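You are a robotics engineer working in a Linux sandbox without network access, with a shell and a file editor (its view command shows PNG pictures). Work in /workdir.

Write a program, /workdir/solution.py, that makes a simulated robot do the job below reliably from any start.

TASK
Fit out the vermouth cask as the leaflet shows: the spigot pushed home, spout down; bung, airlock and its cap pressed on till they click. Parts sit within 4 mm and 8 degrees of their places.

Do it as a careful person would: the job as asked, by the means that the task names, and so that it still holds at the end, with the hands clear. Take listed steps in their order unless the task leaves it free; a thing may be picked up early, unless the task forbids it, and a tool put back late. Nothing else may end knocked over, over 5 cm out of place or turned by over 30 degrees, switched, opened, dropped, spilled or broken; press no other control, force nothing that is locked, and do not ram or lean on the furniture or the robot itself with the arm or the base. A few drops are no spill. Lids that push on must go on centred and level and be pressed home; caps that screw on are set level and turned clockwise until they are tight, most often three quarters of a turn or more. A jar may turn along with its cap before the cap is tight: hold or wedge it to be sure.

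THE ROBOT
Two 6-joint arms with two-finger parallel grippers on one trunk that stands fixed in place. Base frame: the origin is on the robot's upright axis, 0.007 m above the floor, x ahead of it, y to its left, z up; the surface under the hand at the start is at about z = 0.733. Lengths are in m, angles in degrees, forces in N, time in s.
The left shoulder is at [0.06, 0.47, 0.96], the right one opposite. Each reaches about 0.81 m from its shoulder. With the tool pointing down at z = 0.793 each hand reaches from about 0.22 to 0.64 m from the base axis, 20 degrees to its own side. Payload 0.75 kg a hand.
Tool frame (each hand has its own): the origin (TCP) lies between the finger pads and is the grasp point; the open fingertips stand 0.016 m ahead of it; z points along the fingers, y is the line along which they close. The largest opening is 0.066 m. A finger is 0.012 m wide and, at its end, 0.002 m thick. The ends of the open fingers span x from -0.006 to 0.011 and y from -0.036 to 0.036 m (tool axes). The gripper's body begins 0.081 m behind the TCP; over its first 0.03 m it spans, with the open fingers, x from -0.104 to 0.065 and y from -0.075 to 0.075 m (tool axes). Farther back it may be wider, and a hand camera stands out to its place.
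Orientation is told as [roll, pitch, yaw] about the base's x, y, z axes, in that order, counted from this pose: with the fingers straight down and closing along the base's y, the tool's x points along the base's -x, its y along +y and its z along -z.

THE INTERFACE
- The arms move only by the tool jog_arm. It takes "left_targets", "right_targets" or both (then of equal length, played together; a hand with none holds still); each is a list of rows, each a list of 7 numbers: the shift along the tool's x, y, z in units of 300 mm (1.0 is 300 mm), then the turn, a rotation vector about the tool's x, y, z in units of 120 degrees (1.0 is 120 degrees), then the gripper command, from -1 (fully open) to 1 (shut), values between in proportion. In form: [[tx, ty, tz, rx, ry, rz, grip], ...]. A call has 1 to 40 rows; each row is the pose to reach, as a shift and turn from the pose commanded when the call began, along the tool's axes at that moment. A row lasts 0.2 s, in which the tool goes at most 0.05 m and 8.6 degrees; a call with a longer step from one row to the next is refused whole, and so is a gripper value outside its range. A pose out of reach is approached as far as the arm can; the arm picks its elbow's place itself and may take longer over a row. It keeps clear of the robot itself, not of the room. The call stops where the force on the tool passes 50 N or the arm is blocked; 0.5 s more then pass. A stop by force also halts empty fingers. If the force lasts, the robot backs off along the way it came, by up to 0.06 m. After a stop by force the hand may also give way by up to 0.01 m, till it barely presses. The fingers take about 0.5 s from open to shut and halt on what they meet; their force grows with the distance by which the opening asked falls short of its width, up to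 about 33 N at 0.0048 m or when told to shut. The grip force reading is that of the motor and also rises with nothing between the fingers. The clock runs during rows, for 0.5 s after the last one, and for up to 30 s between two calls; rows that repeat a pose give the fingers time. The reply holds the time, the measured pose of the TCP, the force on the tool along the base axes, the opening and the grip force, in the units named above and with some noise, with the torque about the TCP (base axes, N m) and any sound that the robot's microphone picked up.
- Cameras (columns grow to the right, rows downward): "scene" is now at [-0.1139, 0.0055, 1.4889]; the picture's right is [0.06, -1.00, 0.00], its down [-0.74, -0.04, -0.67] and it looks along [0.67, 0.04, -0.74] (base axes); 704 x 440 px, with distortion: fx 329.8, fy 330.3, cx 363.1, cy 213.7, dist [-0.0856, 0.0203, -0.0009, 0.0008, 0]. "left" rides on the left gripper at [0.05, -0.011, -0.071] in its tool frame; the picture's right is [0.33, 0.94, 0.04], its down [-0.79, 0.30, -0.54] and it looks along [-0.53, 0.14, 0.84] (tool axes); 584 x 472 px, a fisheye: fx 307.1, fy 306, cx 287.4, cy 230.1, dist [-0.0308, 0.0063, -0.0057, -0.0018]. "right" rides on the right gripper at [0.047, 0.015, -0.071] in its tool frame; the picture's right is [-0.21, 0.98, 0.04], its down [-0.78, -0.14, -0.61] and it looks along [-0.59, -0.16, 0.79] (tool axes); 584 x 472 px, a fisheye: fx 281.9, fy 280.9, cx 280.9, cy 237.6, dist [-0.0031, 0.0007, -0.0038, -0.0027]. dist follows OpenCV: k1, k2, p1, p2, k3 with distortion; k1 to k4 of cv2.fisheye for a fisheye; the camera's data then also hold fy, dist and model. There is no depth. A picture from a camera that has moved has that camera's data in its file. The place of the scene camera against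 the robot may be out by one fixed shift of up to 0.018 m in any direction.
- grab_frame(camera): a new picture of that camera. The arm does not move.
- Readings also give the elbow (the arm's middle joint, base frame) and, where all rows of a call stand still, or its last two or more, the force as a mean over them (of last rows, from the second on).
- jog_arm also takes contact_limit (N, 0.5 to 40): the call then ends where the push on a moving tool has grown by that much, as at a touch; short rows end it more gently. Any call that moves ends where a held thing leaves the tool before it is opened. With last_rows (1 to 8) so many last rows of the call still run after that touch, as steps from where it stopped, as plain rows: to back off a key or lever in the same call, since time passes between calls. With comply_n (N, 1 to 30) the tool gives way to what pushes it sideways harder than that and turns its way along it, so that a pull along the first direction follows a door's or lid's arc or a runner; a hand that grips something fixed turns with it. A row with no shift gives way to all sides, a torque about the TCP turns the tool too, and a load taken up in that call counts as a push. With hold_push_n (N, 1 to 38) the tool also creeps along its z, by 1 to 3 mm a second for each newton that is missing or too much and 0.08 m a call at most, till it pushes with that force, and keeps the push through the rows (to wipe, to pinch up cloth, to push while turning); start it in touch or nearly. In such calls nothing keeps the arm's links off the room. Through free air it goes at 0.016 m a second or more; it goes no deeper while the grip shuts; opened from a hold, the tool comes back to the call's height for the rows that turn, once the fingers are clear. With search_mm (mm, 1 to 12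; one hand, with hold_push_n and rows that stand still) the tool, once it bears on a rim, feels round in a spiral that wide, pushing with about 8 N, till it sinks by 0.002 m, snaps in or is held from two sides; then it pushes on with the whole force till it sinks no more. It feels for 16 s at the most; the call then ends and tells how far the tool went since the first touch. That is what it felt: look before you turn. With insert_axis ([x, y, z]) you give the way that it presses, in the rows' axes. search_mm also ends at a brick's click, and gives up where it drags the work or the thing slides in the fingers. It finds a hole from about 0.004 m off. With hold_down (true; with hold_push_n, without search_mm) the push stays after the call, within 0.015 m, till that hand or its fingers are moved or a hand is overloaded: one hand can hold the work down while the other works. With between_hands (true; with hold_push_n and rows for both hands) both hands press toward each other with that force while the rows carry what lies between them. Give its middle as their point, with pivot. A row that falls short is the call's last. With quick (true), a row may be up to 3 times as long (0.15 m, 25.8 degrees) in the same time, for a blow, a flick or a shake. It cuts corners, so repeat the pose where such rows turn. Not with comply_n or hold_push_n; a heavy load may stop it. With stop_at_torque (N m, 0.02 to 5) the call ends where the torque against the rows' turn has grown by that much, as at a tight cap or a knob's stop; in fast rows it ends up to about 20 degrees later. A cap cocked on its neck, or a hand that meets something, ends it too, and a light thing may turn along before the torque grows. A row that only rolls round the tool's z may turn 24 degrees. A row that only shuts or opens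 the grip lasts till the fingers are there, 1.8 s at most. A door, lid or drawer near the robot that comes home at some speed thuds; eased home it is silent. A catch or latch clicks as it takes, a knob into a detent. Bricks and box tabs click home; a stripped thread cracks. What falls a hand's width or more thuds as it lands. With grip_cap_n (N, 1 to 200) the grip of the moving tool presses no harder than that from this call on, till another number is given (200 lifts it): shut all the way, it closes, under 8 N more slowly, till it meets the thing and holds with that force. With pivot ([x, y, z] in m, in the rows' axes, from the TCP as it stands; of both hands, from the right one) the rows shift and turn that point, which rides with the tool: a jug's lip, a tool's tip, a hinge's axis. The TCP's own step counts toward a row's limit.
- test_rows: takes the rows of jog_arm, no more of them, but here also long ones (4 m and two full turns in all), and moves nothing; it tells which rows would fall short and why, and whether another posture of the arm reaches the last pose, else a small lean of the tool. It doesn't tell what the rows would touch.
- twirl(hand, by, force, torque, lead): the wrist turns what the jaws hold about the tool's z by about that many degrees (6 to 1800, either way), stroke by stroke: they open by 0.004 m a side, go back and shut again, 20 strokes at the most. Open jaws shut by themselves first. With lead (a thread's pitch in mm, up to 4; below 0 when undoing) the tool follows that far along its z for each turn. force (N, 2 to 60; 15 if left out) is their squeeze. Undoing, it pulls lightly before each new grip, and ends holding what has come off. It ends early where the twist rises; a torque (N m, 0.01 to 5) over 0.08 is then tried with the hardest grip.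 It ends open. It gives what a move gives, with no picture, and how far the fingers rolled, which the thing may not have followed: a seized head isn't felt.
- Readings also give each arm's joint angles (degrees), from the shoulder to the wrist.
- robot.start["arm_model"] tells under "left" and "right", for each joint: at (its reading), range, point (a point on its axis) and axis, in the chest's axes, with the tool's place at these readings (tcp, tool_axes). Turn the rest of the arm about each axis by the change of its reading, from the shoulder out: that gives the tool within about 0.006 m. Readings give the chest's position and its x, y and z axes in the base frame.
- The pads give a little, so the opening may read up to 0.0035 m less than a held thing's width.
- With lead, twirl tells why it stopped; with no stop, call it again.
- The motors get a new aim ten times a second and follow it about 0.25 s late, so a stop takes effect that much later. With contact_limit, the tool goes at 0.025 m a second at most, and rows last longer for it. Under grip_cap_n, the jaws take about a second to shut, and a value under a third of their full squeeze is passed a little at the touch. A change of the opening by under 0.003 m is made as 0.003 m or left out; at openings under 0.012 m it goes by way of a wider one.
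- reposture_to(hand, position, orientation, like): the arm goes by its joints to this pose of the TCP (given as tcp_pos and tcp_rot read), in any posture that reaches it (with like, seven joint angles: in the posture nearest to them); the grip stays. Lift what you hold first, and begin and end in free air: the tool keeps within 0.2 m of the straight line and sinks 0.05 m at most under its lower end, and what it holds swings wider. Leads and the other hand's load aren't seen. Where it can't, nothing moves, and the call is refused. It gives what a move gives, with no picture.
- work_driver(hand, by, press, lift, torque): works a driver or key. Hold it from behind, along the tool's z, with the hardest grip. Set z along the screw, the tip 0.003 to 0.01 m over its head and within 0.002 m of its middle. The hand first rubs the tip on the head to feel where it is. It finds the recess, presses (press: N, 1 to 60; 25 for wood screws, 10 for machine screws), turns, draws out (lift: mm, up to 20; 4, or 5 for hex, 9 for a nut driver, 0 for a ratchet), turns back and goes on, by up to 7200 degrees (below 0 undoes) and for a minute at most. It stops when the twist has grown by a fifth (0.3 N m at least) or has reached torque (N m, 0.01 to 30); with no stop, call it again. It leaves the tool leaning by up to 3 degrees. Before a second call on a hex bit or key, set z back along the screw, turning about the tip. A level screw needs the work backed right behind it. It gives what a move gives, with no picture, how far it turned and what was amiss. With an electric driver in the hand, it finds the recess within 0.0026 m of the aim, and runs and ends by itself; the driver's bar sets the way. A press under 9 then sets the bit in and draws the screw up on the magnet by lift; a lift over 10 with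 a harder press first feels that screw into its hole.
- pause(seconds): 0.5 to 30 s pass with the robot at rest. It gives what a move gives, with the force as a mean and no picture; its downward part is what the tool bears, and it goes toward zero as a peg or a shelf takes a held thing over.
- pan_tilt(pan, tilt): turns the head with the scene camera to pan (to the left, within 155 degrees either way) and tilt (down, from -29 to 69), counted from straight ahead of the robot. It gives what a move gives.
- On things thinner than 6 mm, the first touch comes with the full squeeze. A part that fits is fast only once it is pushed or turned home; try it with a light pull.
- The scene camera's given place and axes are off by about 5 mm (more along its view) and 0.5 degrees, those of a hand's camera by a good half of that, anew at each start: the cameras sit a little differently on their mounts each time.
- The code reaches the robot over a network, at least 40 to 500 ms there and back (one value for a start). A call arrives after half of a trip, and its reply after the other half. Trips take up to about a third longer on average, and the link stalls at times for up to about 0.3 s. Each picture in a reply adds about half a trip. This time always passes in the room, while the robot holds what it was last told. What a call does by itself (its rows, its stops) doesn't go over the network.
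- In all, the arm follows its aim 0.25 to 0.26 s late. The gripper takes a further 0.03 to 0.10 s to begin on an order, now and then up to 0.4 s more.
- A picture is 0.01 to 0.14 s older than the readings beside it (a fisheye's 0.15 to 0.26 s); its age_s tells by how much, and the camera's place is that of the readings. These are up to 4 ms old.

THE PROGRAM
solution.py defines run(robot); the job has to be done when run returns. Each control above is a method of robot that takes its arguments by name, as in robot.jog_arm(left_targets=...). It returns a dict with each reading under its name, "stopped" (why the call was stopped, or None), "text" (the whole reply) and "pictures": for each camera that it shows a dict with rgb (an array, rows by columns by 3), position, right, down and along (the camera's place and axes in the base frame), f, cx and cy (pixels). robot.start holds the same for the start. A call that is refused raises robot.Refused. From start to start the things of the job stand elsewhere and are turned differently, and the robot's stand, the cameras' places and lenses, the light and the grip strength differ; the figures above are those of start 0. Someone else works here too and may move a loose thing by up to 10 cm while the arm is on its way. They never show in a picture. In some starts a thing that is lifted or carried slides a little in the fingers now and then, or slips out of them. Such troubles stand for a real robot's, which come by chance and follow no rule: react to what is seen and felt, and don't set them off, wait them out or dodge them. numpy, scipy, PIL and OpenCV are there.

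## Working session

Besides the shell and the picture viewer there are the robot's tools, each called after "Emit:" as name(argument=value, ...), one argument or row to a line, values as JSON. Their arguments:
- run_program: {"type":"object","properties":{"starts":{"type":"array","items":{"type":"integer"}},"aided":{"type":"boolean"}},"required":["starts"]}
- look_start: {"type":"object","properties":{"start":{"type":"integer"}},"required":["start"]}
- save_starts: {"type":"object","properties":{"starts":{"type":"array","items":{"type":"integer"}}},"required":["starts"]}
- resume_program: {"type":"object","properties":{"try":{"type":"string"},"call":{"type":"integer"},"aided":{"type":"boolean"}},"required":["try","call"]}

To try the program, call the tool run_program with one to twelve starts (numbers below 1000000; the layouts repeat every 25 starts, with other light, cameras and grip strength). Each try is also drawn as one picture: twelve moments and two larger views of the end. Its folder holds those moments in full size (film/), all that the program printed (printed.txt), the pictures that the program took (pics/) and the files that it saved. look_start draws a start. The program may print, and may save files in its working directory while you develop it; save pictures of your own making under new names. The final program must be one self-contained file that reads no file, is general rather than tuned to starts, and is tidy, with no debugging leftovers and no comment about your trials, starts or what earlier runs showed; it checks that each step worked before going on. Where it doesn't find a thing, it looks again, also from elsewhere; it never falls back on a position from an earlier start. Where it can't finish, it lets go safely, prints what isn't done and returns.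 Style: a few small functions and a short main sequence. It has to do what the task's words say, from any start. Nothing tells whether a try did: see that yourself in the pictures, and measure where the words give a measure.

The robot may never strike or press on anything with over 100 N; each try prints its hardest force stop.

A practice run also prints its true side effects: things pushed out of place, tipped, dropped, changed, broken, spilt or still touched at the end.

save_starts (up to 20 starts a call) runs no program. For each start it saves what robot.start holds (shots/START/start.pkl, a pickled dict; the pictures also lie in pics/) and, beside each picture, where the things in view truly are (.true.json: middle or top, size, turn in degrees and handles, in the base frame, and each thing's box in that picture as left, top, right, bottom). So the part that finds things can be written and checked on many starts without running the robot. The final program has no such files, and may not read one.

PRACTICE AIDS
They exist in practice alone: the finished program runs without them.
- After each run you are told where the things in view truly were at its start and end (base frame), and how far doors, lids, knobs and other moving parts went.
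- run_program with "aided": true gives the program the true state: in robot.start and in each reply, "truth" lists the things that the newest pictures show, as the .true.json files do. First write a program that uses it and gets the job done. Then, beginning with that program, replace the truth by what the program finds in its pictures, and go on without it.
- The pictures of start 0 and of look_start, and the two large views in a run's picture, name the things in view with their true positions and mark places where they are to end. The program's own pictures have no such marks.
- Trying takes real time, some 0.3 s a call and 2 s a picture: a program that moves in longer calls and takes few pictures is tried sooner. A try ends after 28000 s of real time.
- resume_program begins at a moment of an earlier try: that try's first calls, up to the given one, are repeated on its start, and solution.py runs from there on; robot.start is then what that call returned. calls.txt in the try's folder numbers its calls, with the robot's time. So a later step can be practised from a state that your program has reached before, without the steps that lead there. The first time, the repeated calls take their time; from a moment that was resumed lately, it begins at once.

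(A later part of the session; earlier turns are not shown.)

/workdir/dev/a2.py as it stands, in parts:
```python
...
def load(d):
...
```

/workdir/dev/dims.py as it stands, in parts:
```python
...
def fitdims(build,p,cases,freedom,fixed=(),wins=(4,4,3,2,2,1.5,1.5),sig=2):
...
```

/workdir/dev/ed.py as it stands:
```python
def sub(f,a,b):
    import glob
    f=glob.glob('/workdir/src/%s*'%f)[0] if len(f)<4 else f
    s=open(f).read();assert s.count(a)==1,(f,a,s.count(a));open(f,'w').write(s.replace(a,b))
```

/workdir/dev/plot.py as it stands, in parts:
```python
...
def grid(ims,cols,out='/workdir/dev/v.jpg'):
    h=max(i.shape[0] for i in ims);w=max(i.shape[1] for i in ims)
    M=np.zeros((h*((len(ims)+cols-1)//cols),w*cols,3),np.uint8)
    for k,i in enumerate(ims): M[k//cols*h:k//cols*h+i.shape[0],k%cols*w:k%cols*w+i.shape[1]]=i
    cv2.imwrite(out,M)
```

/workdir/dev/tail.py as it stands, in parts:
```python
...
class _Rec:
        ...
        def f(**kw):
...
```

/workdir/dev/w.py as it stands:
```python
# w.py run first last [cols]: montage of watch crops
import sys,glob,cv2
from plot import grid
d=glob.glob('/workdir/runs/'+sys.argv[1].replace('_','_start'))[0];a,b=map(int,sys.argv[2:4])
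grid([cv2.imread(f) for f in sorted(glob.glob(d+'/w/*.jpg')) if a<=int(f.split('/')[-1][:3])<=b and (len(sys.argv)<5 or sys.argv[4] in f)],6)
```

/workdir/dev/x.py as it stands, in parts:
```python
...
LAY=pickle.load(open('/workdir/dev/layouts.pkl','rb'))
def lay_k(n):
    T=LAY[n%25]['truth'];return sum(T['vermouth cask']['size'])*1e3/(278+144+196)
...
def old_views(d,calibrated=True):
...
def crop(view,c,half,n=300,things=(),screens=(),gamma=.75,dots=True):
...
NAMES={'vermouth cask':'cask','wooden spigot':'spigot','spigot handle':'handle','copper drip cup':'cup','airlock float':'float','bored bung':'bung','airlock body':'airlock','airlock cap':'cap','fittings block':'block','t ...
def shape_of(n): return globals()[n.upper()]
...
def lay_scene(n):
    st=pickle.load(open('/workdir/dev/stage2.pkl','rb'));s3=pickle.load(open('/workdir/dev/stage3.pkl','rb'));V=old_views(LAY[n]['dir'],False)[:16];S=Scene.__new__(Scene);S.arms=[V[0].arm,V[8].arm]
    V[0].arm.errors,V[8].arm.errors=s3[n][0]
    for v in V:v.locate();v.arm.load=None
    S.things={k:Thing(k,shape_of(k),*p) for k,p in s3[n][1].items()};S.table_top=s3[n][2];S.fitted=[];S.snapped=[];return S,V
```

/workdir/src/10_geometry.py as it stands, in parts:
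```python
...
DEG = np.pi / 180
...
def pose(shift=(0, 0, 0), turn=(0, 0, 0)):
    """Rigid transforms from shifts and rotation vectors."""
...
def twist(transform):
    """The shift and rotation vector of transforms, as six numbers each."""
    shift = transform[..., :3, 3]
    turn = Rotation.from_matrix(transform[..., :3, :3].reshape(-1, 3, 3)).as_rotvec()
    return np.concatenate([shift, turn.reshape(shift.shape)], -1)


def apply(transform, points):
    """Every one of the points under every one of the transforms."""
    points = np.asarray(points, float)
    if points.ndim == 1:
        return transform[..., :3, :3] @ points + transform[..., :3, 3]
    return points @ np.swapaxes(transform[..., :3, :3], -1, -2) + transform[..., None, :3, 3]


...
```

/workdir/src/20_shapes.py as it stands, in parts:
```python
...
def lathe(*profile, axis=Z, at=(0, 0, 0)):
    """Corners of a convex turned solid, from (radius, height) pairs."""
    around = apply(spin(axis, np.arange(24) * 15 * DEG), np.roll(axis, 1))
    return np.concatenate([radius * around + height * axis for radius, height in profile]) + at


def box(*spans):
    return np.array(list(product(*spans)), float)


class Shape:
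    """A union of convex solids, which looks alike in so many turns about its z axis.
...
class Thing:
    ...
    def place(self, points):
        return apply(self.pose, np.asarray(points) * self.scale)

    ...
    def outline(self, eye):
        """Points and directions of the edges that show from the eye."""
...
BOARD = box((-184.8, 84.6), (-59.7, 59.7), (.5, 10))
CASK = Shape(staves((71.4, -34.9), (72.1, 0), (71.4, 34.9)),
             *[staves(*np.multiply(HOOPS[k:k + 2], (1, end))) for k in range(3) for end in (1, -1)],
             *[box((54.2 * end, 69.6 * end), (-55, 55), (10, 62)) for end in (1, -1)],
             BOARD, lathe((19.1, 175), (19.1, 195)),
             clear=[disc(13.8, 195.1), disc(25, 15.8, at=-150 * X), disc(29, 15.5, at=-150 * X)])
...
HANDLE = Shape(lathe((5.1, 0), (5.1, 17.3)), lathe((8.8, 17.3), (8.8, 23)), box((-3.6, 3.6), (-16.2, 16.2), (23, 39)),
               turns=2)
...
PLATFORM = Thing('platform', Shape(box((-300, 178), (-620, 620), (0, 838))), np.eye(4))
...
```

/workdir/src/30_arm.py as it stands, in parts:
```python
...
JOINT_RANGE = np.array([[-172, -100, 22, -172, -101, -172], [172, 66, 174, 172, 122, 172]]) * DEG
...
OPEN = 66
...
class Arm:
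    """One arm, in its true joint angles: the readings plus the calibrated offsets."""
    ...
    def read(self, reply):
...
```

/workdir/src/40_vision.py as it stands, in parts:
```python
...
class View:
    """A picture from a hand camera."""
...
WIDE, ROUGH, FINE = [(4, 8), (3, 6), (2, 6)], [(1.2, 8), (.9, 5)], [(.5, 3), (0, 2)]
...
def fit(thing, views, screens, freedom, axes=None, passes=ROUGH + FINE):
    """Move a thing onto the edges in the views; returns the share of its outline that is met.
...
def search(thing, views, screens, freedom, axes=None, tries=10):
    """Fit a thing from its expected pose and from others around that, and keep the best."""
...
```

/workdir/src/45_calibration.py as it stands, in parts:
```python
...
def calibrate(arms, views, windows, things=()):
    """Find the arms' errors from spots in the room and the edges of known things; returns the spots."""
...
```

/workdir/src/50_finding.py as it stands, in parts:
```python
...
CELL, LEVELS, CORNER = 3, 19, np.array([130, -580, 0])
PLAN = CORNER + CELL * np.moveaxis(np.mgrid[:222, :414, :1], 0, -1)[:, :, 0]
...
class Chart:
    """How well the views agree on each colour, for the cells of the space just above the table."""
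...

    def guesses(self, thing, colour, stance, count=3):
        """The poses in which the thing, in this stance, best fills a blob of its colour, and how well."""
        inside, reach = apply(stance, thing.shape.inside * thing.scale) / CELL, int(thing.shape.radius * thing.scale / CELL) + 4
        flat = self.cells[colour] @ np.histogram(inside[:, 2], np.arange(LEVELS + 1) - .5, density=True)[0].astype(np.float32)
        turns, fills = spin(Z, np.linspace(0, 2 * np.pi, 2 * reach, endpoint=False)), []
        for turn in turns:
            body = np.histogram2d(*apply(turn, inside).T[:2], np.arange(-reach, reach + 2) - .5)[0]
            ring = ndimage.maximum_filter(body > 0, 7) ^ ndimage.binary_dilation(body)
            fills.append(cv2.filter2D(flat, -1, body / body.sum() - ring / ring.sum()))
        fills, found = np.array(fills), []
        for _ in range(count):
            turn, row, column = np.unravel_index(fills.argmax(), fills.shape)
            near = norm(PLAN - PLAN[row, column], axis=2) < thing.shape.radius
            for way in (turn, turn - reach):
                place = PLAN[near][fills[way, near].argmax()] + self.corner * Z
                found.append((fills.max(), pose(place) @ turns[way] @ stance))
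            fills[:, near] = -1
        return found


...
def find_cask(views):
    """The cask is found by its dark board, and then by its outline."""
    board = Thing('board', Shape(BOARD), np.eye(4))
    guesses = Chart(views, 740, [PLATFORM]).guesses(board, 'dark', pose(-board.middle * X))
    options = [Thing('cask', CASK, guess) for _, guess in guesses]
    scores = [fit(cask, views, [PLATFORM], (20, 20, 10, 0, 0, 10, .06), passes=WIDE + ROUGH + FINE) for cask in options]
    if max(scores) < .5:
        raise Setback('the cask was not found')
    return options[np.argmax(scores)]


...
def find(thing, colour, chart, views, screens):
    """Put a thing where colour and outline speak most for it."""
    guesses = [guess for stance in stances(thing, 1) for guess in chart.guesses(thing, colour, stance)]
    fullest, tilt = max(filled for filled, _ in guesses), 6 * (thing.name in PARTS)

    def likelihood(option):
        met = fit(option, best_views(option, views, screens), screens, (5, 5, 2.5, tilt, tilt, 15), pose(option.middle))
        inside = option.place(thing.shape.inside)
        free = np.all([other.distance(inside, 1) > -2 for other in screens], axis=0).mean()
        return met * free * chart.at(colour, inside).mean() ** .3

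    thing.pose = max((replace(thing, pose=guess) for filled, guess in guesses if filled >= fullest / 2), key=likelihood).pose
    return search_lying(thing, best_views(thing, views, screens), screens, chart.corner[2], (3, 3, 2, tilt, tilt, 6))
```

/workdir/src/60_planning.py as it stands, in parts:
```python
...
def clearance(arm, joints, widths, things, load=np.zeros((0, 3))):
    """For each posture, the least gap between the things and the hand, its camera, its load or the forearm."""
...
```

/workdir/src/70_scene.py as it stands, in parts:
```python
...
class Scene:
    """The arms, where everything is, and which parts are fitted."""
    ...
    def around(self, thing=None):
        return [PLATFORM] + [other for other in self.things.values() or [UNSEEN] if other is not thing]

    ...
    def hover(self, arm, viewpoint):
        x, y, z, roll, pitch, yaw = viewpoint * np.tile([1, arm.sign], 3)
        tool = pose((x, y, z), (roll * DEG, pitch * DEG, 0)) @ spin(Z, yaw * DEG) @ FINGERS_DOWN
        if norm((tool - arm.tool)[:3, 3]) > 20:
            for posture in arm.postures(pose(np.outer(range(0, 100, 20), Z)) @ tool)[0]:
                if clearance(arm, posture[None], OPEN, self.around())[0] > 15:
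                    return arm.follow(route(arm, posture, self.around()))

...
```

View /workdir/dev/v.jpg

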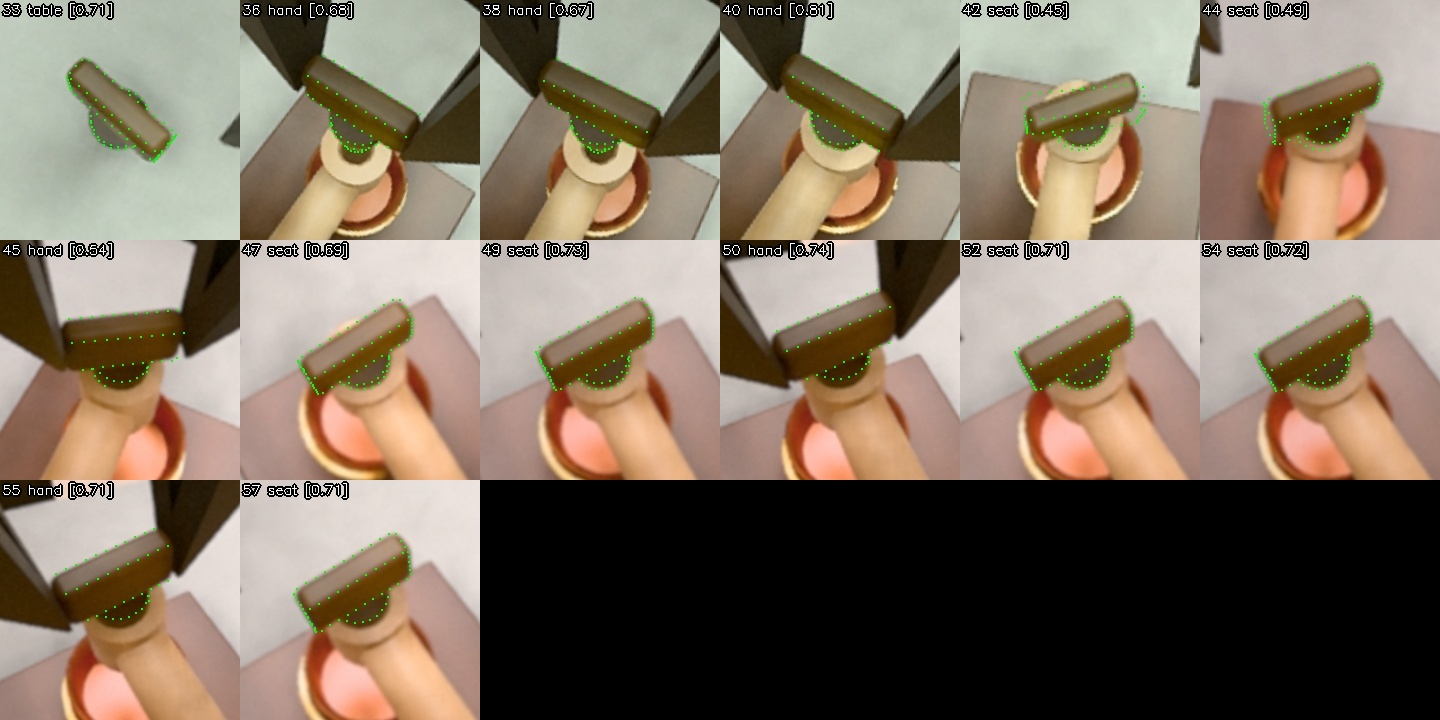

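```bash
cd /workdir/runs; ls 026_start208/pics | head -8; ls 026_start200/pics | wc -l;ls 026_start200/pics | head -3; grep -c grab 026_start200/calls.txt; cut -c1-150 026_start208/log.txt | head; grep -v "^  \|Traceback" 026_start200/log.txt | cut -c1-190 | sed 's/  */ /g' | tail -n +151 | head -50
```

```text
000_left.json
000_left.png
000_right.json
000_right.png
000_scene.json
000_scene.png
008_left.json
008_left.png
178
000_left.json
000_left.png
000_right.json
86
[44 93s] survey#0
[44 93s] SETBACK the cask was not found ['_run_module_as_main', '_run_code', '<module>', 'run', 'take_stock', 'get_bearings', 'find_cask']
[85 190s] survey#1
[85 190s] SETBACK the cask was not found ['_run_module_as_main', '_run_code', '<module>', 'run', 'take_stock', 'get_bearings', 'find_cask']
[129 292s] survey#2
[129 292s] SETBACK the cask was not found ['_run_module_as_main', '_run_code', '<module>', 'run', 'take_stock', 'get_bearings', 'find_cask']
[140 320s] Traceback (most recent call last):
  File "solution.py", line 1325, in _
    try: f(_Rec(robot))
         ~^^^^^^^^^^^^^
[339 815s] watch#69 airlock hand [0.67] [ 0.2 0.1 -0.1 0.1 -0.2 0.4] misfit [-0.4 0.3 22.8 0.1 -0.5 -0.1]
[341 820s] settle 2 [-0.1 -0.1 0.4 -0.1 0. -0. ] F [4.1 1.5 2.6]
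[343 822s] cask [0.84] [ 0. 0. 0.2 0. -0. -0. ]
[343 822s] watch#70 airlock hand [0.72] [-0.3 -0. -0.2 0.1 -0. 0.2] misfit [-0.2 0.2 8.8 -0.1 0.2 0. ]
[345 826s] push 10 F [7.3 5.5 7.9] [-0.6 0. 1.9 -0.1 -0. -0.1] w 34.3
[346 828s] push 16 F [11.8 8.9 14.3] [-0.8 0.1 1.2 0.1 -0.1 0.3] w 34.3
[347 830s] TEXT jog_arm ['heard: snap']
[347 830s] push 22 F [ 8.3 6.7 19.9] [-1.3 1.6 0.3 0.3 0. -0.1] w 34.3
[348 832s] push 0 F [ 2.9 1.4 -0.7] [-1. 1.7 0.1 0.3 0.2 -0.3] w 34.3
[351 836s] cask [0.82] [ 0.4 0.1 0.2 0. -0. -0.2]
[351 836s] watch#71 airlock seat [0.52] [ 0.2 0.9 -1.6 0.7 0.5 0.1] misfit [-0.8 2.7 -1.5 1. 0.7 -0.1]
[351 836s] TAKE#72 float right cost 1.0 tilt 40 h 47 w 8.6 at [ 570. -208. 735.] q [17. 39. 86. 52. 41. 87.]
[354 843s] watch#73 float table [0.66] [-0.2 -0. 0.2 -0.1 -0.1 -0.1]
[359 853s] settle 4 [ 0.2 -0.2 -0.2 -0.1 -0.1 -0.1] F [17.1 4.3 -9.6]
[360 854s] width 7.0
[361 856s] INSERT#74 float right cost 4.3 tilt 37 h 47 w 8.6 at [505. -50. 943.] q [ 38. 30. 55. 19. 62. 146.]
[363 862s] cask [0.82] [-0.3 -0.9 -0. 0. 0. 0.1]
[363 862s] watch#75 float hand [0.68] [-1.7 -0. -1.1 -0. 7.9 -0.2] misfit [ 1.8 -5. 55.2 -7.1 -3.7 0.2]
[367 869s] settle 4 [-0.4 0.8 0.2 0. -0.2 0.1] F [-18.5 -16.1 -8.4]
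[368 869s] cask [0.83] [ 0.1 -0. 0. 0. 0. 0.1]
[368 869s] watch#76 float hand [0.6] [ 0.3 0.9 4.7 -1.4 4.9 -1.3] misfit [ 0.6 -7.1 41.8 -5.1 -0.8 0.3]
[374 880s] settle 6 [ 0.4 0.4 -0.9 -0.2 0.3 -0.3] F [-15.7 -14.2 -6.8]
[376 882s] cask [0.82] [-0.2 0.1 -0.3 0. 0. 0.1]
[376 882s] watch#77 float hand [0.51] [ 1.5 0.7 -3.3 1. 8.9 0.5] misfit [ 4. -6.5 40. -7.7 -5.4 0.4]
[376 882s] SETBACK the way is out of reach ['run', 'install', 'carry', 'insert', 'settle', 'line', 'solve']
[377 885s] SET_DOWN#78 float right cost 1.0 tilt 40 h 47 w 8.6 at [ 570. -208. 735.] q [17. 39. 86. 52. 41. 87.]
[379 890s] watch#79 float hand [0.75] [ -0.4 -0.3 -2.5 0.8 -17.5 0.8]
[382 896s] settle 3 [ 0.1 0.4 0.7 -0.1 -0. -0.1] F [ 5.6 1.4 -2.6]
[386 902s] watch#80 float table [0.65] [-1.2 3.1 0.1 -0.3 -1.2 0.5]
ValueError: cannot convert float NaN to integer

[399 934s] END cupL ! cupL > cupR spiL > spiL spiR hanL > hanR hanR hanR bunR > airR > floR > ! _ fitted 5
```

```bash
cd /workdir/dev; cat >> x.py <<'E'
class Run:
    """replay of a recorded run: Run('026_200').at(k) -> scene, views, record"""
    def __init__(s,name):
        s.d=glob.glob('/workdir/runs/'+name.replace('_start','_').replace('_','_start'))[0];s.rec=[];s.name=s.d.split('/')[-1].replace('start','')
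        with open(s.d+'/rec.pkl','rb') as f:
            while f.peek(1): s.rec.append(pickle.load(f))
        s.pics=sorted([p for p in glob.glob(s.d+'/pics/*.png') if '/000_' not in p],key=lambda p:int(p.split('/')[-1].split('_')[0]))
    def at(s,k):
        r=s.rec[k];S=Scene.__new__(Scene);S.things={n:Thing(n,shape_of(n),p.copy(),c) for n,(p,c) in r['things'].items()};S.arms=[]
        S.fitted=[S.things[n] for n in r['fitted']];S.snapped=[S.things[n] for n in r['snapped']];S.table_top=r['top'];V=[]
        for d in r['arms']:
            a=Arm.__new__(Arm);vars(a).update({k:v.copy() if isinstance(v,np.ndarray) else v for k,v in d.items()});a.load=S.things.get(a.load);S.arms.append(a)
        for v in r['views']:
            a=S.arms[v['side']=='right'];keep=a.reading,a.width;a.reading,a.width=v['reading'],v['width']
            V.append(View(a,dict(v['pic'],rgb=cv2.imread(s.pics[v['pic']['no']-1])[...,::-1].copy())));a.reading,a.width=keep
            V[-1].truth={NAMES.get(t['name']):t for t in v['pic']['truth'] or []}
        return S,V,r
D6=np.repeat([1,DEG],3)
E
python3 w.py 026_200 59 80;  cat > t.py <<'E'
from x import *
S,V,r=Run('026_208').at(0)
grid([cv2.resize(v.picture['rgb'][::-1,::-1,::-1],None,fx=.6,fy=.6) for v in V],4,'v2.jpg')
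E
python3 t.py
```

```text
(no output)
```

View /workdir/dev/v.jpg

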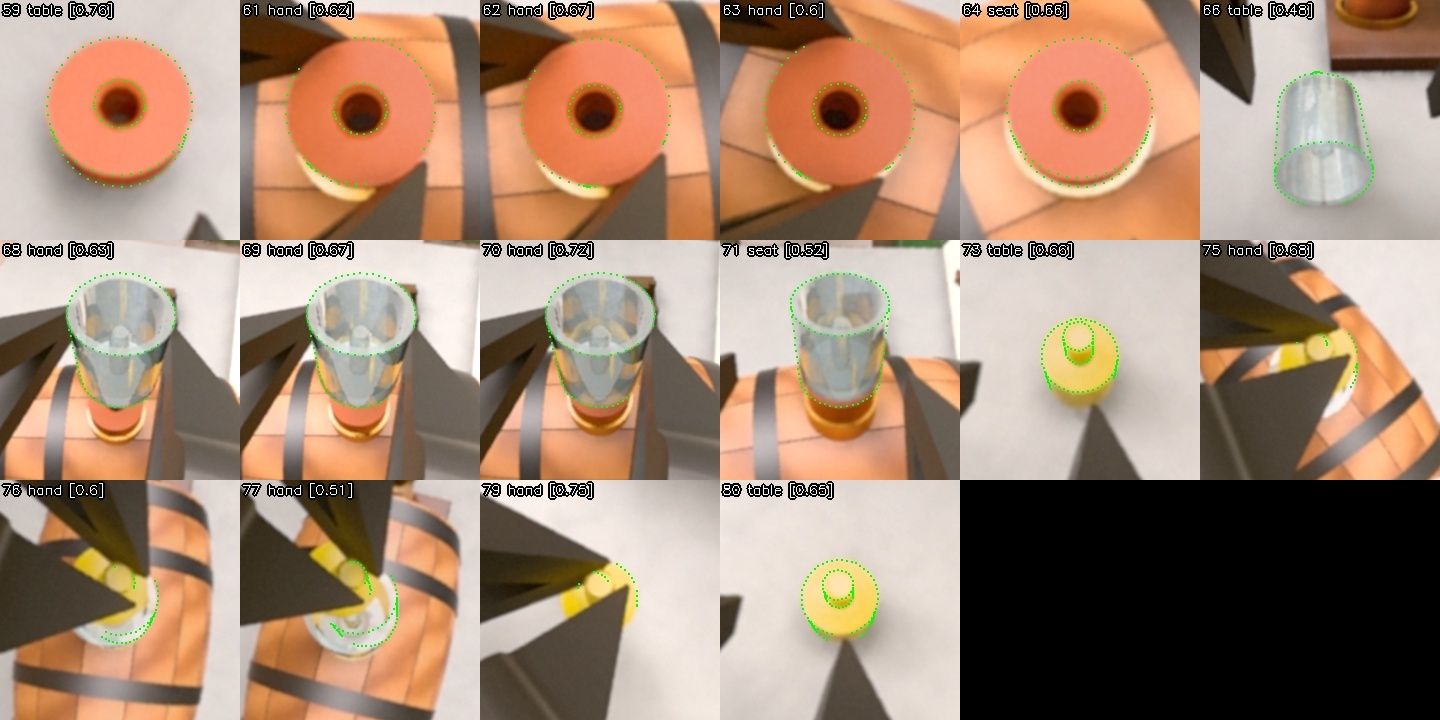

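View /workdir/dev/v2.jpg

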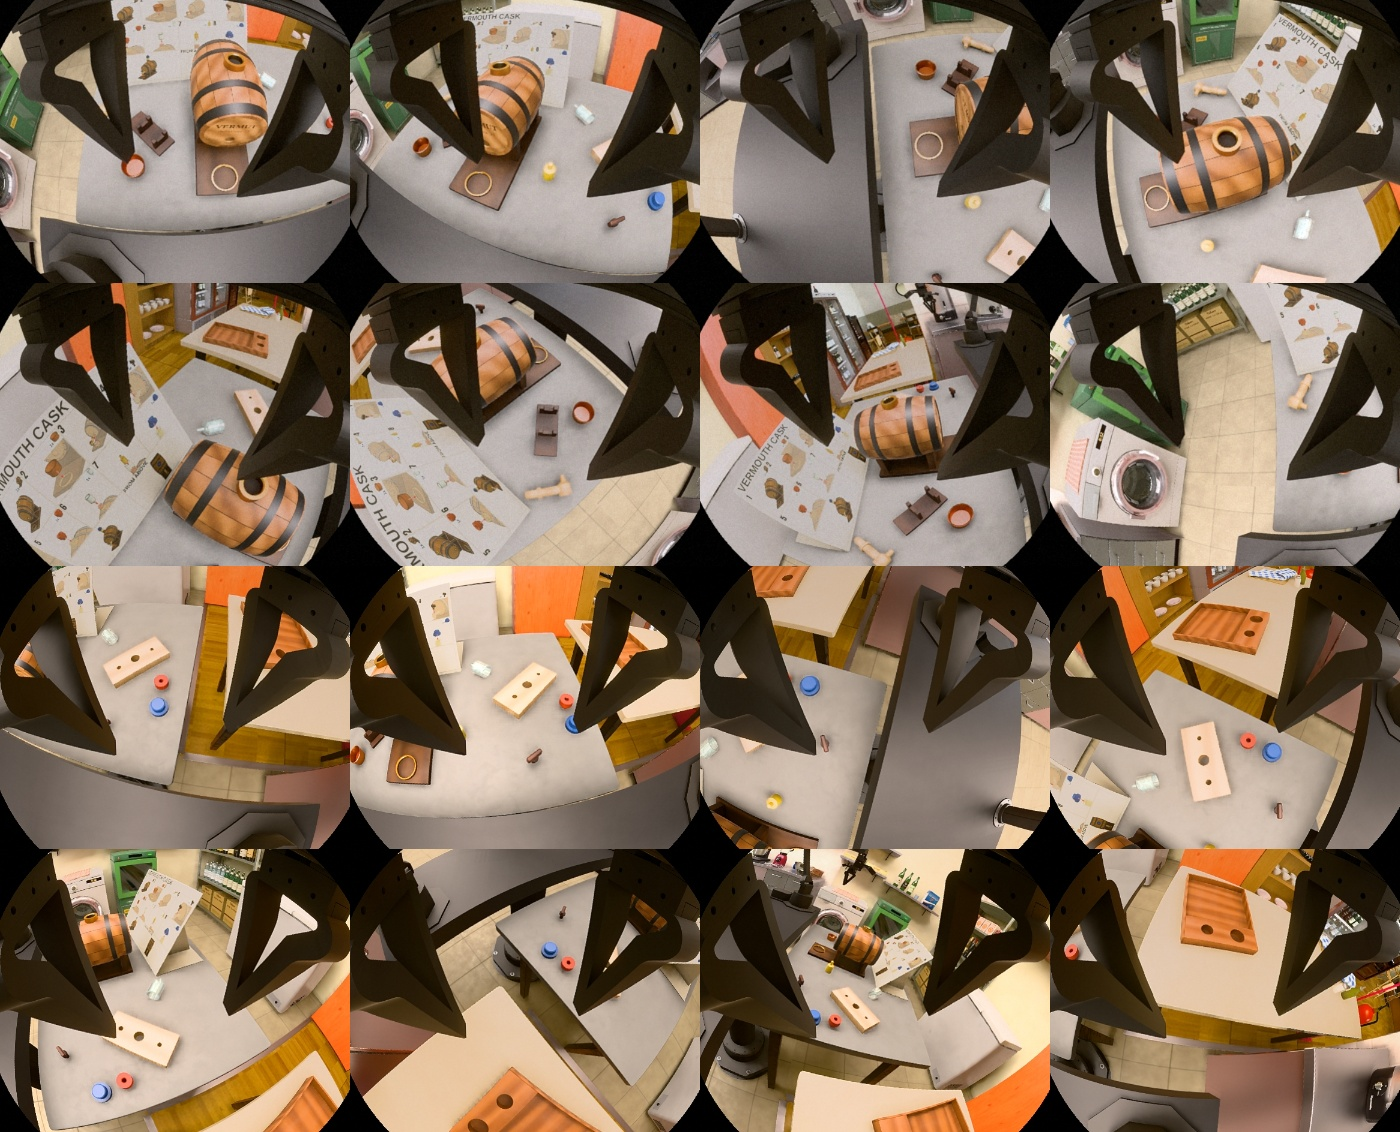

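```bash
cd /workdir/dev; cat > t.py <<'E'
from x import *
S,V,r=Run('026_208').at(0)
W=old_views(LAY[8]['dir'],False)[:16]
print(np.array([np.r_[v.reading/DEG,w.reading/DEG] for v,w in zip(V,W)]).round()[:8])
calibrate(S.arms, V, np.geomspace(.08, .006, 10));sp=calibrate(S.arms, V, np.geomspace(.01, .003, 6));print(len(sp),[a.errors/[D6,np.full(6,DEG),D6] for a in S.arms])
C=Chart(V,740,[PLATFORM]);board = Thing('board', Shape(BOARD), np.eye(4))
for s,g in C.guesses(board, 'dark', pose(-board.middle * X)):
    c=Thing('cask',CASK,g);print(s,twist(g)/D6,fit(c, V, [PLATFORM], (20, 20, 10, 0, 0, 10, .06), passes=WIDE + ROUGH + FINE),twist(c.pose)/D6,c.scale)
grid([np.dstack([(C.cells[c][:,:,2]*255).astype(np.uint8)]*3)[::-1,::-1] for c in ('dark','table','shade','wood')],2)
E
python3 t.py
```

```text
[[ -36.  -14.  106.   -9.  100.  -17.  -68.   16.   75.   -0.   90.  -68.]
 [ -69.   16.   74.   -0.   90.  -69.  -50.    5.   92.  -24.   80. -116.]
 [ -50.    3.   92.  -25.   80. -116.  -36.  -12.  106.   -9.   99.  -17.]
 [ -41.   27.   49.   -8.   98.  -93.  -41.   27.   52.   -8.   96.  -92.]
 [ -24.   38.   29.   -0.  113.   50.  -25.   36.   35.   -0.  110.   50.]
 [ -14.    8.   78.   18.   83.  135.  -15.   10.   81.   18.   81.  133.]
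 [  20.  -24.  115.  -23.   71.  124.   20.  -23.  117.  -24.   70.  125.]
 [ -11.  -16.  110.   22.  105.    1.  -11.  -16.  111.   22.  105.    1.]]
1514 [array([[-0.8,  0.2, -0. ,  0. ,  0.2, -0. ],
       [-0.1, -0.3, -0.2,  1.5,  0.5, -0.6],
       [-0.9,  2. , -2.9, -0.1, -0. , -0.1]]), array([[ 0.8, -0.2,  0. , -0. , -0.2, -0.1],
       [-0.2,  0. ,  0. ,  1.9, -0.8, -4.9],
       [ 1.1,  0.2,  1.5,  0.1,  0.2, -0. ]])]
0.35822645 [ 236.5 -529.9  740.     0.     0.    91.7] 0.1871999616728698 [ 256.  -536.6  749.4   -0.     0.    94.8] 0.9810307234433224
0.35822645 [ 239.5 -630.1  740.     0.     0.   -88.3] 0.16064147020143693 [ 250.4 -680.   725.5   -0.     0.   -90.4] 1.108214812719911
0.21974915 [ 239.5 -465.1  740.    -0.    -0.   -91.7] 0.16980785992387468 [ 257.  -459.5  720.    -0.    -0.   -84.1] 1.0296744325012772
0.21974915 [ 242.5 -367.9  740.     0.     0.    88.3] 0.1425367225052574 [ 257.1 -369.9  720.7    0.     0.    88.6] 1.052162803763144
0.16215034 [314.4 192.9 740.    0.    0.   84.9] 0.1755445714520449 [305.  200.3 770.2   0.    0.   93.3] 0.9318788217606087
0.16215034 [305.6 102.1 740.   -0.   -0.  -95.1] 0.1808998278742268 [ 296.4  120.4  753.1   -0.    -0.  -105.6] 0.9129983680817257
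```

View /workdir/dev/v.jpg

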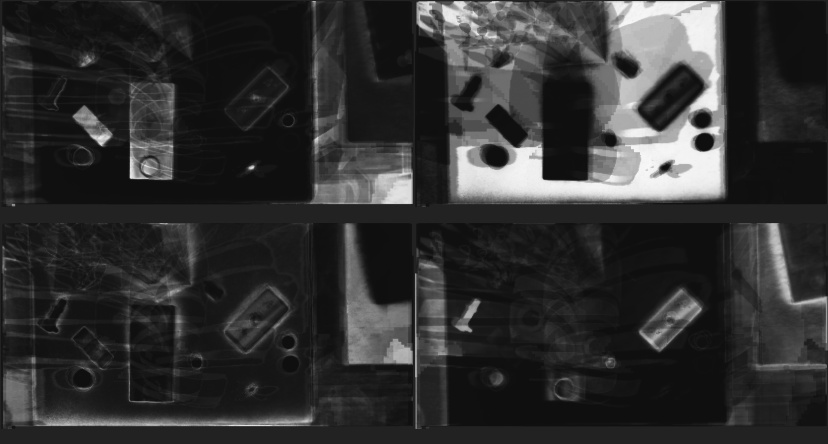

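```bash
cd /workdir/dev; cat >> t.py <<'E'
print(100*C.cells['dark'][85:95,255:265].mean((0,1)),np.histogram(board.shape.inside[:,2]/3,np.arange(LEVELS+1)-.5)[0])
grid([np.dstack([(C.cells['dark'][:,:,c]*255).astype(np.uint8)]*3)[::-1,::-1] for c in range(6)],3)
E
python3 t.py | tail -1
```

```text
[19.8 19.1 18.6 18.1 17.7 17.3 17.  16.6 16.2 15.7 15.2 14.8 14.4 14.  13.6 13.2 12.8 12.4 12. ] [ 924 2844 2691 2385    0    0    0    0    0    0    0    0    0    0    0    0    0    0    0]
```

```bash
cd /workdir/dev; cat > t.py <<'E'
from x import *
from multiprocessing import Pool
board = Thing('board', Shape(BOARD), np.eye(4))
def job(n):
    if n==208:
        S,V,r=Run('026_208').at(0);calibrate(S.arms, V, np.geomspace(.08, .006, 10));c=np.array([400,203,0])
    else: S,V=lay_scene(n);c=S.things['cask'].place(board.middle)
    C=Chart(V,740,[PLATFORM]);K=C.cells;out='%3d'%n
    for m in (K['dark'],np.float32(K['table']<.15),np.float32(np.maximum(K['table'],K['shade'])<.15),.06/np.maximum(K['table'],K['shade']),np.float32(K['dark']+K['red']>K['table']+K['shade']+.05)):
        K['m']=m;G=C.guesses(board,'m',pose(-board.middle*X))[::2];ok=[norm((apply(g,board.middle)-c)[:2])<30 for s,g in G]
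        out+=' | %.2f %.2f %2.0f'%(max([s for (s,g),o in zip(G,ok) if o],default=0),max(s for (s,g),o in zip(G,ok) if not o),min(norm((apply(g,board.middle)-c)[:2]) for s,g in G))
    return out
print('\n'.join(Pool(2).map(job,[208]+sorted(LAY),1)))
E
python3 t.py
```

```text
208 | 0.00 0.35 107 | 0.00 0.65 313 | 0.00 0.64 36 | 0.00 0.40 572 | 0.57 0.54  9
  0 | 0.35 0.25  7 | 0.65 0.55  7 | 0.71 0.60 10 | 0.34 0.34  7 | 0.91 0.58 10
  1 | 0.30 0.25  1 | 0.69 0.61  6 | 0.66 0.63  6 | 0.36 0.38  3 | 0.86 0.63  9
  2 | 0.27 0.28  2 | 0.64 0.66  2 | 0.90 0.66  2 | 0.51 0.41  2 | 0.93 0.70  2
  3 | 0.28 0.20  3 | 0.65 0.56  8 | 0.79 0.60  4 | 0.43 0.41  3 | 0.87 0.67  4
  4 | 0.24 0.14  3 | 0.68 0.67  6 | 0.71 0.61 10 | 0.36 0.35 10 | 0.86 0.64  7
  5 | 0.22 0.21  1 | 0.67 0.63  3 | 0.74 0.60  6 | 0.41 0.42  4 | 0.81 0.60  9
  6 | 0.24 0.26 18 | 0.00 0.62 254 | 0.00 0.62 367 | 0.28 0.42  3 | 0.61 0.61  2
  7 | 0.16 0.14 16 | 0.00 0.64 276 | 0.00 0.61 304 | 0.33 0.48 11 | 0.56 0.62 13
  8 | 0.21 0.22 16 | 0.00 0.64 321 | 0.00 0.66 33 | 0.00 0.44 39 | 0.00 0.68 540
  9 | 0.31 0.22  3 | 0.61 0.60  9 | 0.85 0.60  1 | 0.48 0.43  3 | 0.90 0.65  1
 10 | 0.42 0.37  1 | 0.60 0.57  7 | 0.74 0.63  2 | 0.45 0.42  1 | 0.89 0.69  2
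 11 | 0.27 0.22  2 | 0.60 0.62  5 | 0.78 0.62  4 | 0.39 0.38  4 | 0.88 0.54  4
 12 | 0.31 0.23  3 | 0.60 0.61  6 | 0.76 0.62  2 | 0.42 0.41  3 | 0.85 0.54  2
 13 | 0.26 0.23 21 | 0.00 0.65 289 | 0.73 0.65 24 | 0.38 0.35 24 | 0.71 0.58  3
 14 | 0.17 0.22  7 | 0.69 0.69  8 | 0.84 0.62  1 | 0.49 0.42  2 | 0.82 0.67  2
 15 | 0.21 0.27  6 | 0.63 0.59  9 | 0.76 0.63  3 | 0.42 0.34  3 | 0.85 0.60  3
 17 | 0.17 0.28 28 | 0.53 0.67 16 | 0.76 0.63 12 | 0.44 0.46 15 | 0.74 0.59 12
 18 | 0.19 0.16  2 | 0.62 0.62  6 | 0.89 0.60  1 | 0.47 0.39  2 | 0.85 0.53  1
 19 | 0.34 0.25  1 | 0.00 0.61 215 | 0.72 0.62  1 | 0.36 0.38  2 | 0.79 0.58  4
 20 | 0.26 0.21  6 | 0.00 0.61 255 | 0.66 0.63  3 | 0.40 0.36 24 | 0.60 0.68  3
 21 | 0.27 0.15  2 | 0.60 0.61 12 | 0.65 0.62  2 | 0.32 0.25  2 | 0.85 0.62  2
 22 | 0.29 0.28  1 | 0.63 0.59  6 | 0.86 0.61  2 | 0.46 0.41  1 | 0.87 0.63  2
 23 | 0.42 0.32  5 | 0.68 0.58  7 | 0.78 0.64 10 | 0.41 0.30  4 | 0.89 0.61  7
 24 | 0.28 0.19  2 | 0.00 0.65 295 | 0.73 0.60  6 | 0.40 0.37  3 | 0.79 0.64 10
```

```bash
cd /workdir/dev; python3 - <<'E'
s=open('t.py').read()
a=s.index('    for m in (');b=s.index('\n',a)
s=s[:a]+'''    grey=K['table']+K['shade'];core=(np.abs(PLAN - [440, 40, 0]) < [260, 330, 1]).all(-1)[...,None]
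    t=K['table'][...,1:2]>.3;on=np.maximum.accumulate(t,1)&np.maximum.accumulate(t[:,::-1],1)[:,::-1]
    for m in (np.float32(K['dark']+K['red']>grey+.05)*core,np.float32(K['dark']+K['red']>grey+.05)*on,np.float32(K['dark']+K['red']+K['wood']>grey+.15)*on,np.float32(np.clip(K['dark']+K['red']-grey,0,.3))*on,np.float32(K['dark']+K['red']>2*grey)*on,np.float32(K['dark']+K['red']>3*K['table'])*on):'''+s[b:]
open('t.py','w').write(s)
E
python3 t.py
```

```text
208 | 0.57 0.24  9 | 0.57 0.32  9 | 0.55 0.42  9 | 0.00 0.18 39 | 0.00 0.70 36 | 0.55 0.32 13
  0 | 0.91 0.68 10 | 0.91 0.58 10 | 0.90 0.61  9 | 0.23 0.14  7 | 0.69 0.46  2 | 0.81 0.58 10
  1 | 0.86 0.33  9 | 0.86 0.33  9 | 0.86 0.36  9 | 0.21 0.10  6 | 0.60 0.37  6 | 0.83 0.52  9
  2 | 0.93 0.36  2 | 0.93 0.36  2 | 0.92 0.44  2 | 0.26 0.10  2 | 0.88 0.31  2 | 0.74 0.38  4
  3 | 0.87 0.43  4 | 0.87 0.44  4 | 0.86 0.50  6 | 0.20 0.08  4 | 0.65 0.27  1 | 0.86 0.51  6
  4 | 0.86 0.37  7 | 0.86 0.37  7 | 0.86 0.44 10 | 0.20 0.08  7 | 0.62 0.29  7 | 0.93 0.32  7
  5 | 0.81 0.31  9 | 0.84 0.27  9 | 0.82 0.44  9 | 0.22 0.08  5 | 0.73 0.27  2 | 0.91 0.33  5
  6 | 0.61 0.35  2 | 0.61 0.31  2 | 0.62 0.55  4 | 0.17 0.09  3 | 0.57 0.23 24 | 0.60 0.30 10
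  7 | 0.56 0.51 13 | 0.56 0.51 13 | 0.57 0.54 13 | 0.16 0.10  8 | 0.58 0.34  5 | 0.56 0.39 13
  8 | 0.56 0.43 11 | 0.56 0.43 11 | 0.56 0.59 11 | 0.00 0.17 36 | 0.00 0.65 36 | 0.53 0.35 13
  9 | 0.90 0.53  1 | 0.90 0.50  1 | 0.90 0.54  1 | 0.26 0.12  1 | 0.86 0.37  1 | 0.72 0.50  2
 10 | 0.89 0.69  2 | 0.89 0.46  2 | 0.89 0.53  2 | 0.25 0.09  2 | 0.80 0.31  2 | 0.74 0.46  2
 11 | 0.88 0.59  4 | 0.88 0.59  4 | 0.87 0.63  4 | 0.24 0.15  4 | 0.81 0.52  5 | 0.74 0.57  4
 12 | 0.85 0.45  2 | 0.85 0.48  2 | 0.85 0.54  2 | 0.21 0.12  2 | 0.66 0.44  2 | 0.70 0.38  2
 13 | 0.71 0.53  3 | 0.71 0.53  3 | 0.70 0.57  3 | 0.21 0.09  1 | 0.74 0.31  1 | 0.60 0.55  7
 14 | 0.82 0.32  2 | 0.82 0.32  2 | 0.81 0.32  2 | 0.25 0.10  2 | 0.84 0.31  6 | 0.80 0.33  5
 15 | 0.85 0.52  3 | 0.85 0.27  3 | 0.85 0.48  7 | 0.20 0.08  3 | 0.63 0.32  3 | 0.93 0.30 10
 17 | 0.74 0.47 12 | 0.74 0.52 12 | 0.74 0.58 12 | 0.20 0.09 12 | 0.72 0.33 12 | 0.65 0.52 12
 18 | 0.86 0.38  1 | 0.86 0.38  1 | 0.82 0.58  1 | 0.19 0.12  1 | 0.55 0.41  2 | 0.75 0.46  1
 19 | 0.79 0.34  4 | 0.79 0.34  4 | 0.79 0.48  2 | 0.23 0.10  2 | 0.73 0.37  2 | 0.70 0.30  4
 20 | 0.60 0.48  3 | 0.60 0.48  3 | 0.62 0.54  3 | 0.19 0.10  3 | 0.67 0.29 24 | 0.58 0.51  9
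 21 | 0.85 0.24  2 | 0.85 0.28  2 | 0.84 0.29  2 | 0.23 0.08  2 | 0.71 0.27  2 | 0.79 0.28  2
 22 | 0.87 0.70  2 | 0.87 0.34  2 | 0.87 0.56  2 | 0.23 0.10  2 | 0.80 0.34  2 | 0.80 0.40  2
 23 | 0.89 0.48  7 | 0.89 0.50  7 | 0.89 0.54  7 | 0.26 0.10  7 | 0.85 0.34  8 | 0.87 0.53  8
 24 | 0.79 0.26 10 | 0.79 0.26 10 | 0.77 0.26 10 | 0.21 0.09  7 | 0.71 0.27  4 | 0.78 0.29  7
```

```bash
cd /workdir/dev; python3 - <<'E'
from ed import *
sub('50','''    def guesses(self, thing, colour, stance, count=3):
        """The poses in which the thing, in this stance, best fills a blob of its colour, and how well."""''','''    def guesses(self, thing, cells, stance, count=3):
        """The poses in which the thing, in this stance, best fills a blob in the cells, and how well."""''')
sub('50','flat = self.cells[colour] @','flat = cells @')
sub('50','chart.guesses(thing, colour, stance)','chart.guesses(thing, chart.cells[colour], stance)')
sub('50','''    """The cask is found by its dark board, and then by its outline."""
    board = Thing('board', Shape(BOARD), np.eye(4))
    guesses = Chart(views, 740, [PLATFORM]).guesses(board, 'dark', pose(-board.middle * X))
''','''    """The cask is found by the brown patch of its board on the table, and then by its outline."""
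    board, chart = Thing('board', Shape(BOARD), np.eye(4)), Chart(views, 740, [PLATFORM])
    brown = chart.cells['dark'] + chart.cells['red'] > chart.cells['table'] + chart.cells['shade'] + .05
    grey = np.cumsum(chart.cells['table'][..., 1:2] > .3, axis=1)
    guesses = chart.guesses(board, brown & (0 < grey) & (grey < grey[:, -1:]), pose(-board.middle * X))
''')
sub('70',"if clearance(arm, posture[None], OPEN, self.around())[0] > 15:","if posture[2] > JOINT_RANGE[0, 2] and clearance(arm, posture[None], OPEN, self.around())[0] > 15:")
E
cat dims.py; grep -n "han" ../runs/026_start201/log.txt | cut -c1-170 | sed 's/  */ /g'
```

```text
from x import *
def mixing(solids):
    I=[];o=0
    for corners in solids:
        hull=ConvexHull(corners);radius=norm(corners-corners.mean(0),axis=1).max()
        for face,corner in np.argwhere(hull.neighbors>np.arange(len(hull.neighbors))[:,None]):
            n=hull.equations[[face,hull.neighbors[face,corner]],:3];a,b=np.delete(hull.simplices[face],corner)
            if n[0]@n[1]<.9999:
                c=int(norm(corners[a]-corners[b])/max(3,radius/9))+1;I+=[(a+o,b+o,(k+.5)/c) for k in range(c)]
        o+=len(corners)
    I=np.array(I);return I[:,0].astype(int),I[:,1].astype(int),I[:,2:]
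from scipy.spatial import cKDTree
def fitdims(build,p,cases,freedom,fixed=(),wins=(4,4,3,2,2,1.5,1.5),sig=2):
    keys=[k for k in p if k not in fixed];K=len(keys)
    for win in wins:
        so,cl=build(**p);S=Shape(*so,clear=cl);a,b,w=mixing([*so,*cl]);tree=cKDTree(S.edges[0])
        dV=np.stack([np.concatenate(sum(map(list,build(**{**p,k:p[k]+1})),[]))-S.corners for k in keys],-1);dP=dV[a]*(1-w[...,None])+dV[b]*w[...,None]
        n=K+7*len(cases);H=np.zeros((n,n));g=np.zeros(n)
        for ci,(t,views,scr) in enumerate(cases):
            t.shape=S;idx=np.r_[:K,K+7*ci:K+7*ci+7]
            for v in views:
                c,sl=scan_edges(t,v,scr,pose(t.pose[:3,3]))
                if not len(c): continue
                P,_=t.outline(v.eye);P=P[v.sees(P,scr)];j=tree.query(t.local(P))[1]
                J=np.c_[np.einsum('ni,nik->nk',sl[:,:3]@t.pose[:3,:3],dP[j]),sl]
                be,he,af=c[:,:-2],c[:,1:-1],c[:,2:];st=he**2/(1+he**2)*he**.25*(he>=np.maximum(be,af));pl=SCAN[1:-1]+np.clip((af-be)/(4*he-2*(be+af)+1e-6),-.5,.5)
                li=st/(1+(pl/win)**2)**2;bb=li.argmax(1);r=np.arange(len(c));W=J.T*li[r,bb]/win**2
                H[np.ix_(idx,idx)]+=W@J;g[idx]+=W@pl[r,bb]
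        pr=np.r_[[sig]*K,np.tile(np.array(freedom)*[1,1,1,DEG,DEG,DEG,1]+1e-7,len(cases))];Hi=inv(H+np.diag(pr**-2.));d=Hi@g
        for k,e in zip(keys,d): p[k]+=e
        for (t,_,_),s in zip(cases,d[K:].reshape(-1,7)): A=pose(t.pose[:3,3]);t.pose=A@pose(s[:3],s[3:6])@inv(A)@t.pose;t.scale*=1+s[6]
    print(' '.join('%s=%.1f%s'%(k,p[k],'?' if s>.3 else '') for k,s in zip(keys,np.sqrt(np.diag(Hi)))))
2:[44 90s] STOCK#1 cask [392. 9. 835.] z1.00; leaflet [639. 127. 871.] z1.00; table [500. 0. 718.] z1.00; block [ 403. -252. 780.] z0.00; rest [439. 233. 761.] z1.00
9:[59 156s] watch#5 cup hand [0.62] [ 0.3 0.7 -0.6 0.5 0.4 -0.2] misfit [-2.8 0.7 18.6 0.6 0.7 -0.4]
12:[66 163s] watch#6 cup hand [0.64] [ 0.2 -0. -0.8 0.1 0.2 -0. ] misfit [-1.4 0.2 11.6 0.2 0.3 -0.1]
15:[74 173s] watch#7 cup hand [0.68] [-0.2 0.1 0.6 0. -0.3 0. ] misfit [-0.4 -0.5 0.9 -0.1 0.2 0.1]
26:[94 218s] watch#12 spigot hand [0.71] [-0.2 -0.7 -0.2 0.2 0. 0. ] misfit [-1.2 1.8 40.6 -0.1 0. -0.4]
29:[97 221s] watch#13 spigot hand [0.69] [-0.3 0.3 0. -0.1 0.2 0.4] misfit [ 0.7 0.9 31.6 0.8 -0.5 0.1]
32:[105 231s] watch#14 spigot hand [0.71] [-0.7 -0.2 0.5 -0.1 1.2 -0. ] misfit [-0.2 1.7 19.1 1. -0.4 0.1]
41:[121 258s] watch#18 spigot hand [0.78] [-0.1 0. -0.3 0.3 -0.2 0.1] misfit [-0.1 1.4 0.3 -0.2 -2.1 -3.8]
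46:[127 267s] TAKE#20 handle left cost 0.5 tilt 0 h 29 w 30.4 at [344. 227. 743.] q [-40. 20. 113. -0. 47. 14.]
47:[130 274s] watch#21 handle table [0.76] [-0.4 0.1 1.2 0.4 -0. -0.6]
50:[136 283s] INSERT#22 handle left cost 1.0 tilt 1 h 29 w 30.4 at [296. 31. 813.] q [-62. 32. 77. 0. 70. 131.]
53:[139 290s] watch#24 handle hand [0.58] [-0.1 -0.6 1.4 -0.2 1. -0.4] misfit [ 1.3 -0.1 31. -0. -0.2 0.4]
57:[143 294s] watch#26 handle hand [0.65] [ 0.4 0.1 0.2 -0.1 -0.6 0. ] misfit [ 0.4 1. 24. -0.8 -1.7 -0.5]
61:[151 304s] watch#28 handle hand [0.63] [-1. -0.1 0.9 0. 2.3 0. ] misfit [-0.4 -0.1 7.4 0.2 2. 0.5]
66:[157 313s] watch#30 handle seat [0.71] [-0.2 0.3 0.5 -0.3 0.2 0.7] misfit [ 0.1 -0.1 -0.4 0.3 0.3 0.8]
102:[177 355s] END cupR > spiL > spiL hanL > bunR ! fitted 3
```

```bash
cd /workdir/dev; cat > t.py <<'E'
from dims import *
def rounded(corners,radius):
    ball=lathe(*[(np.sin(a),np.cos(a)) for a in np.arange(15,180,30)*DEG]).reshape(6,24,3)[:,1::2].reshape(-1,3)/np.cos(15*DEG)
    c=corners.mean(0);return c+np.sign(ball)*(np.ptp(corners,axis=0)/2-radius)+radius*ball
def build(r0,h0,r1,h1,a,b,h2,top,r): return [lathe((r0,0),(r0,h0)),lathe((r1,h0),(r1,h1)),rounded(box((-a,a),(-b,b),(h2,top)),r)],[]
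p=dict(r0=5.1,h0=17.3,r1=8.8,h1=23,a=3.8,b=17,h2=22.5,top=39,r=2);cases=[]
for n in (8,17,20):
    V=old_views('runs/009_start%d'%n);V=[v for v in V if v.tag=='spigot handle'];tr=V[-1].truth['spigot handle'];k=lay_k(n);print(len(V),np.array(tr['size'])*1e3/k)
    t=Thing('handle',HANDLE,pose(np.array(tr['centre'])*1e3-19.5*k*Z,(tr['yaw']+90)*DEG*Z),k);print(search(t,V,[],(3,3,3,0,0,10)));cases.append((t,V,[]))
fitdims(build,p,cases,(2,2,.3,0,0,3,0))
grid([crop(v,t.middle,30,300,[t]) for t,V,_ in cases for v in V[:4]],4)
E
python3 t.py
```

```text
6 [33.6 17.7 40.1]
0.5866780738422221
6 [34.4 17.7 40. ]
0.5315648629272178
6 [34.3 18.1 40. ]
0.5037744888581981
r0=5.1 h0=17.3 r1=8.8 h1=22.0 a=4.2 b=16.5 h2=22.8 top=39.0 r=2.4
```

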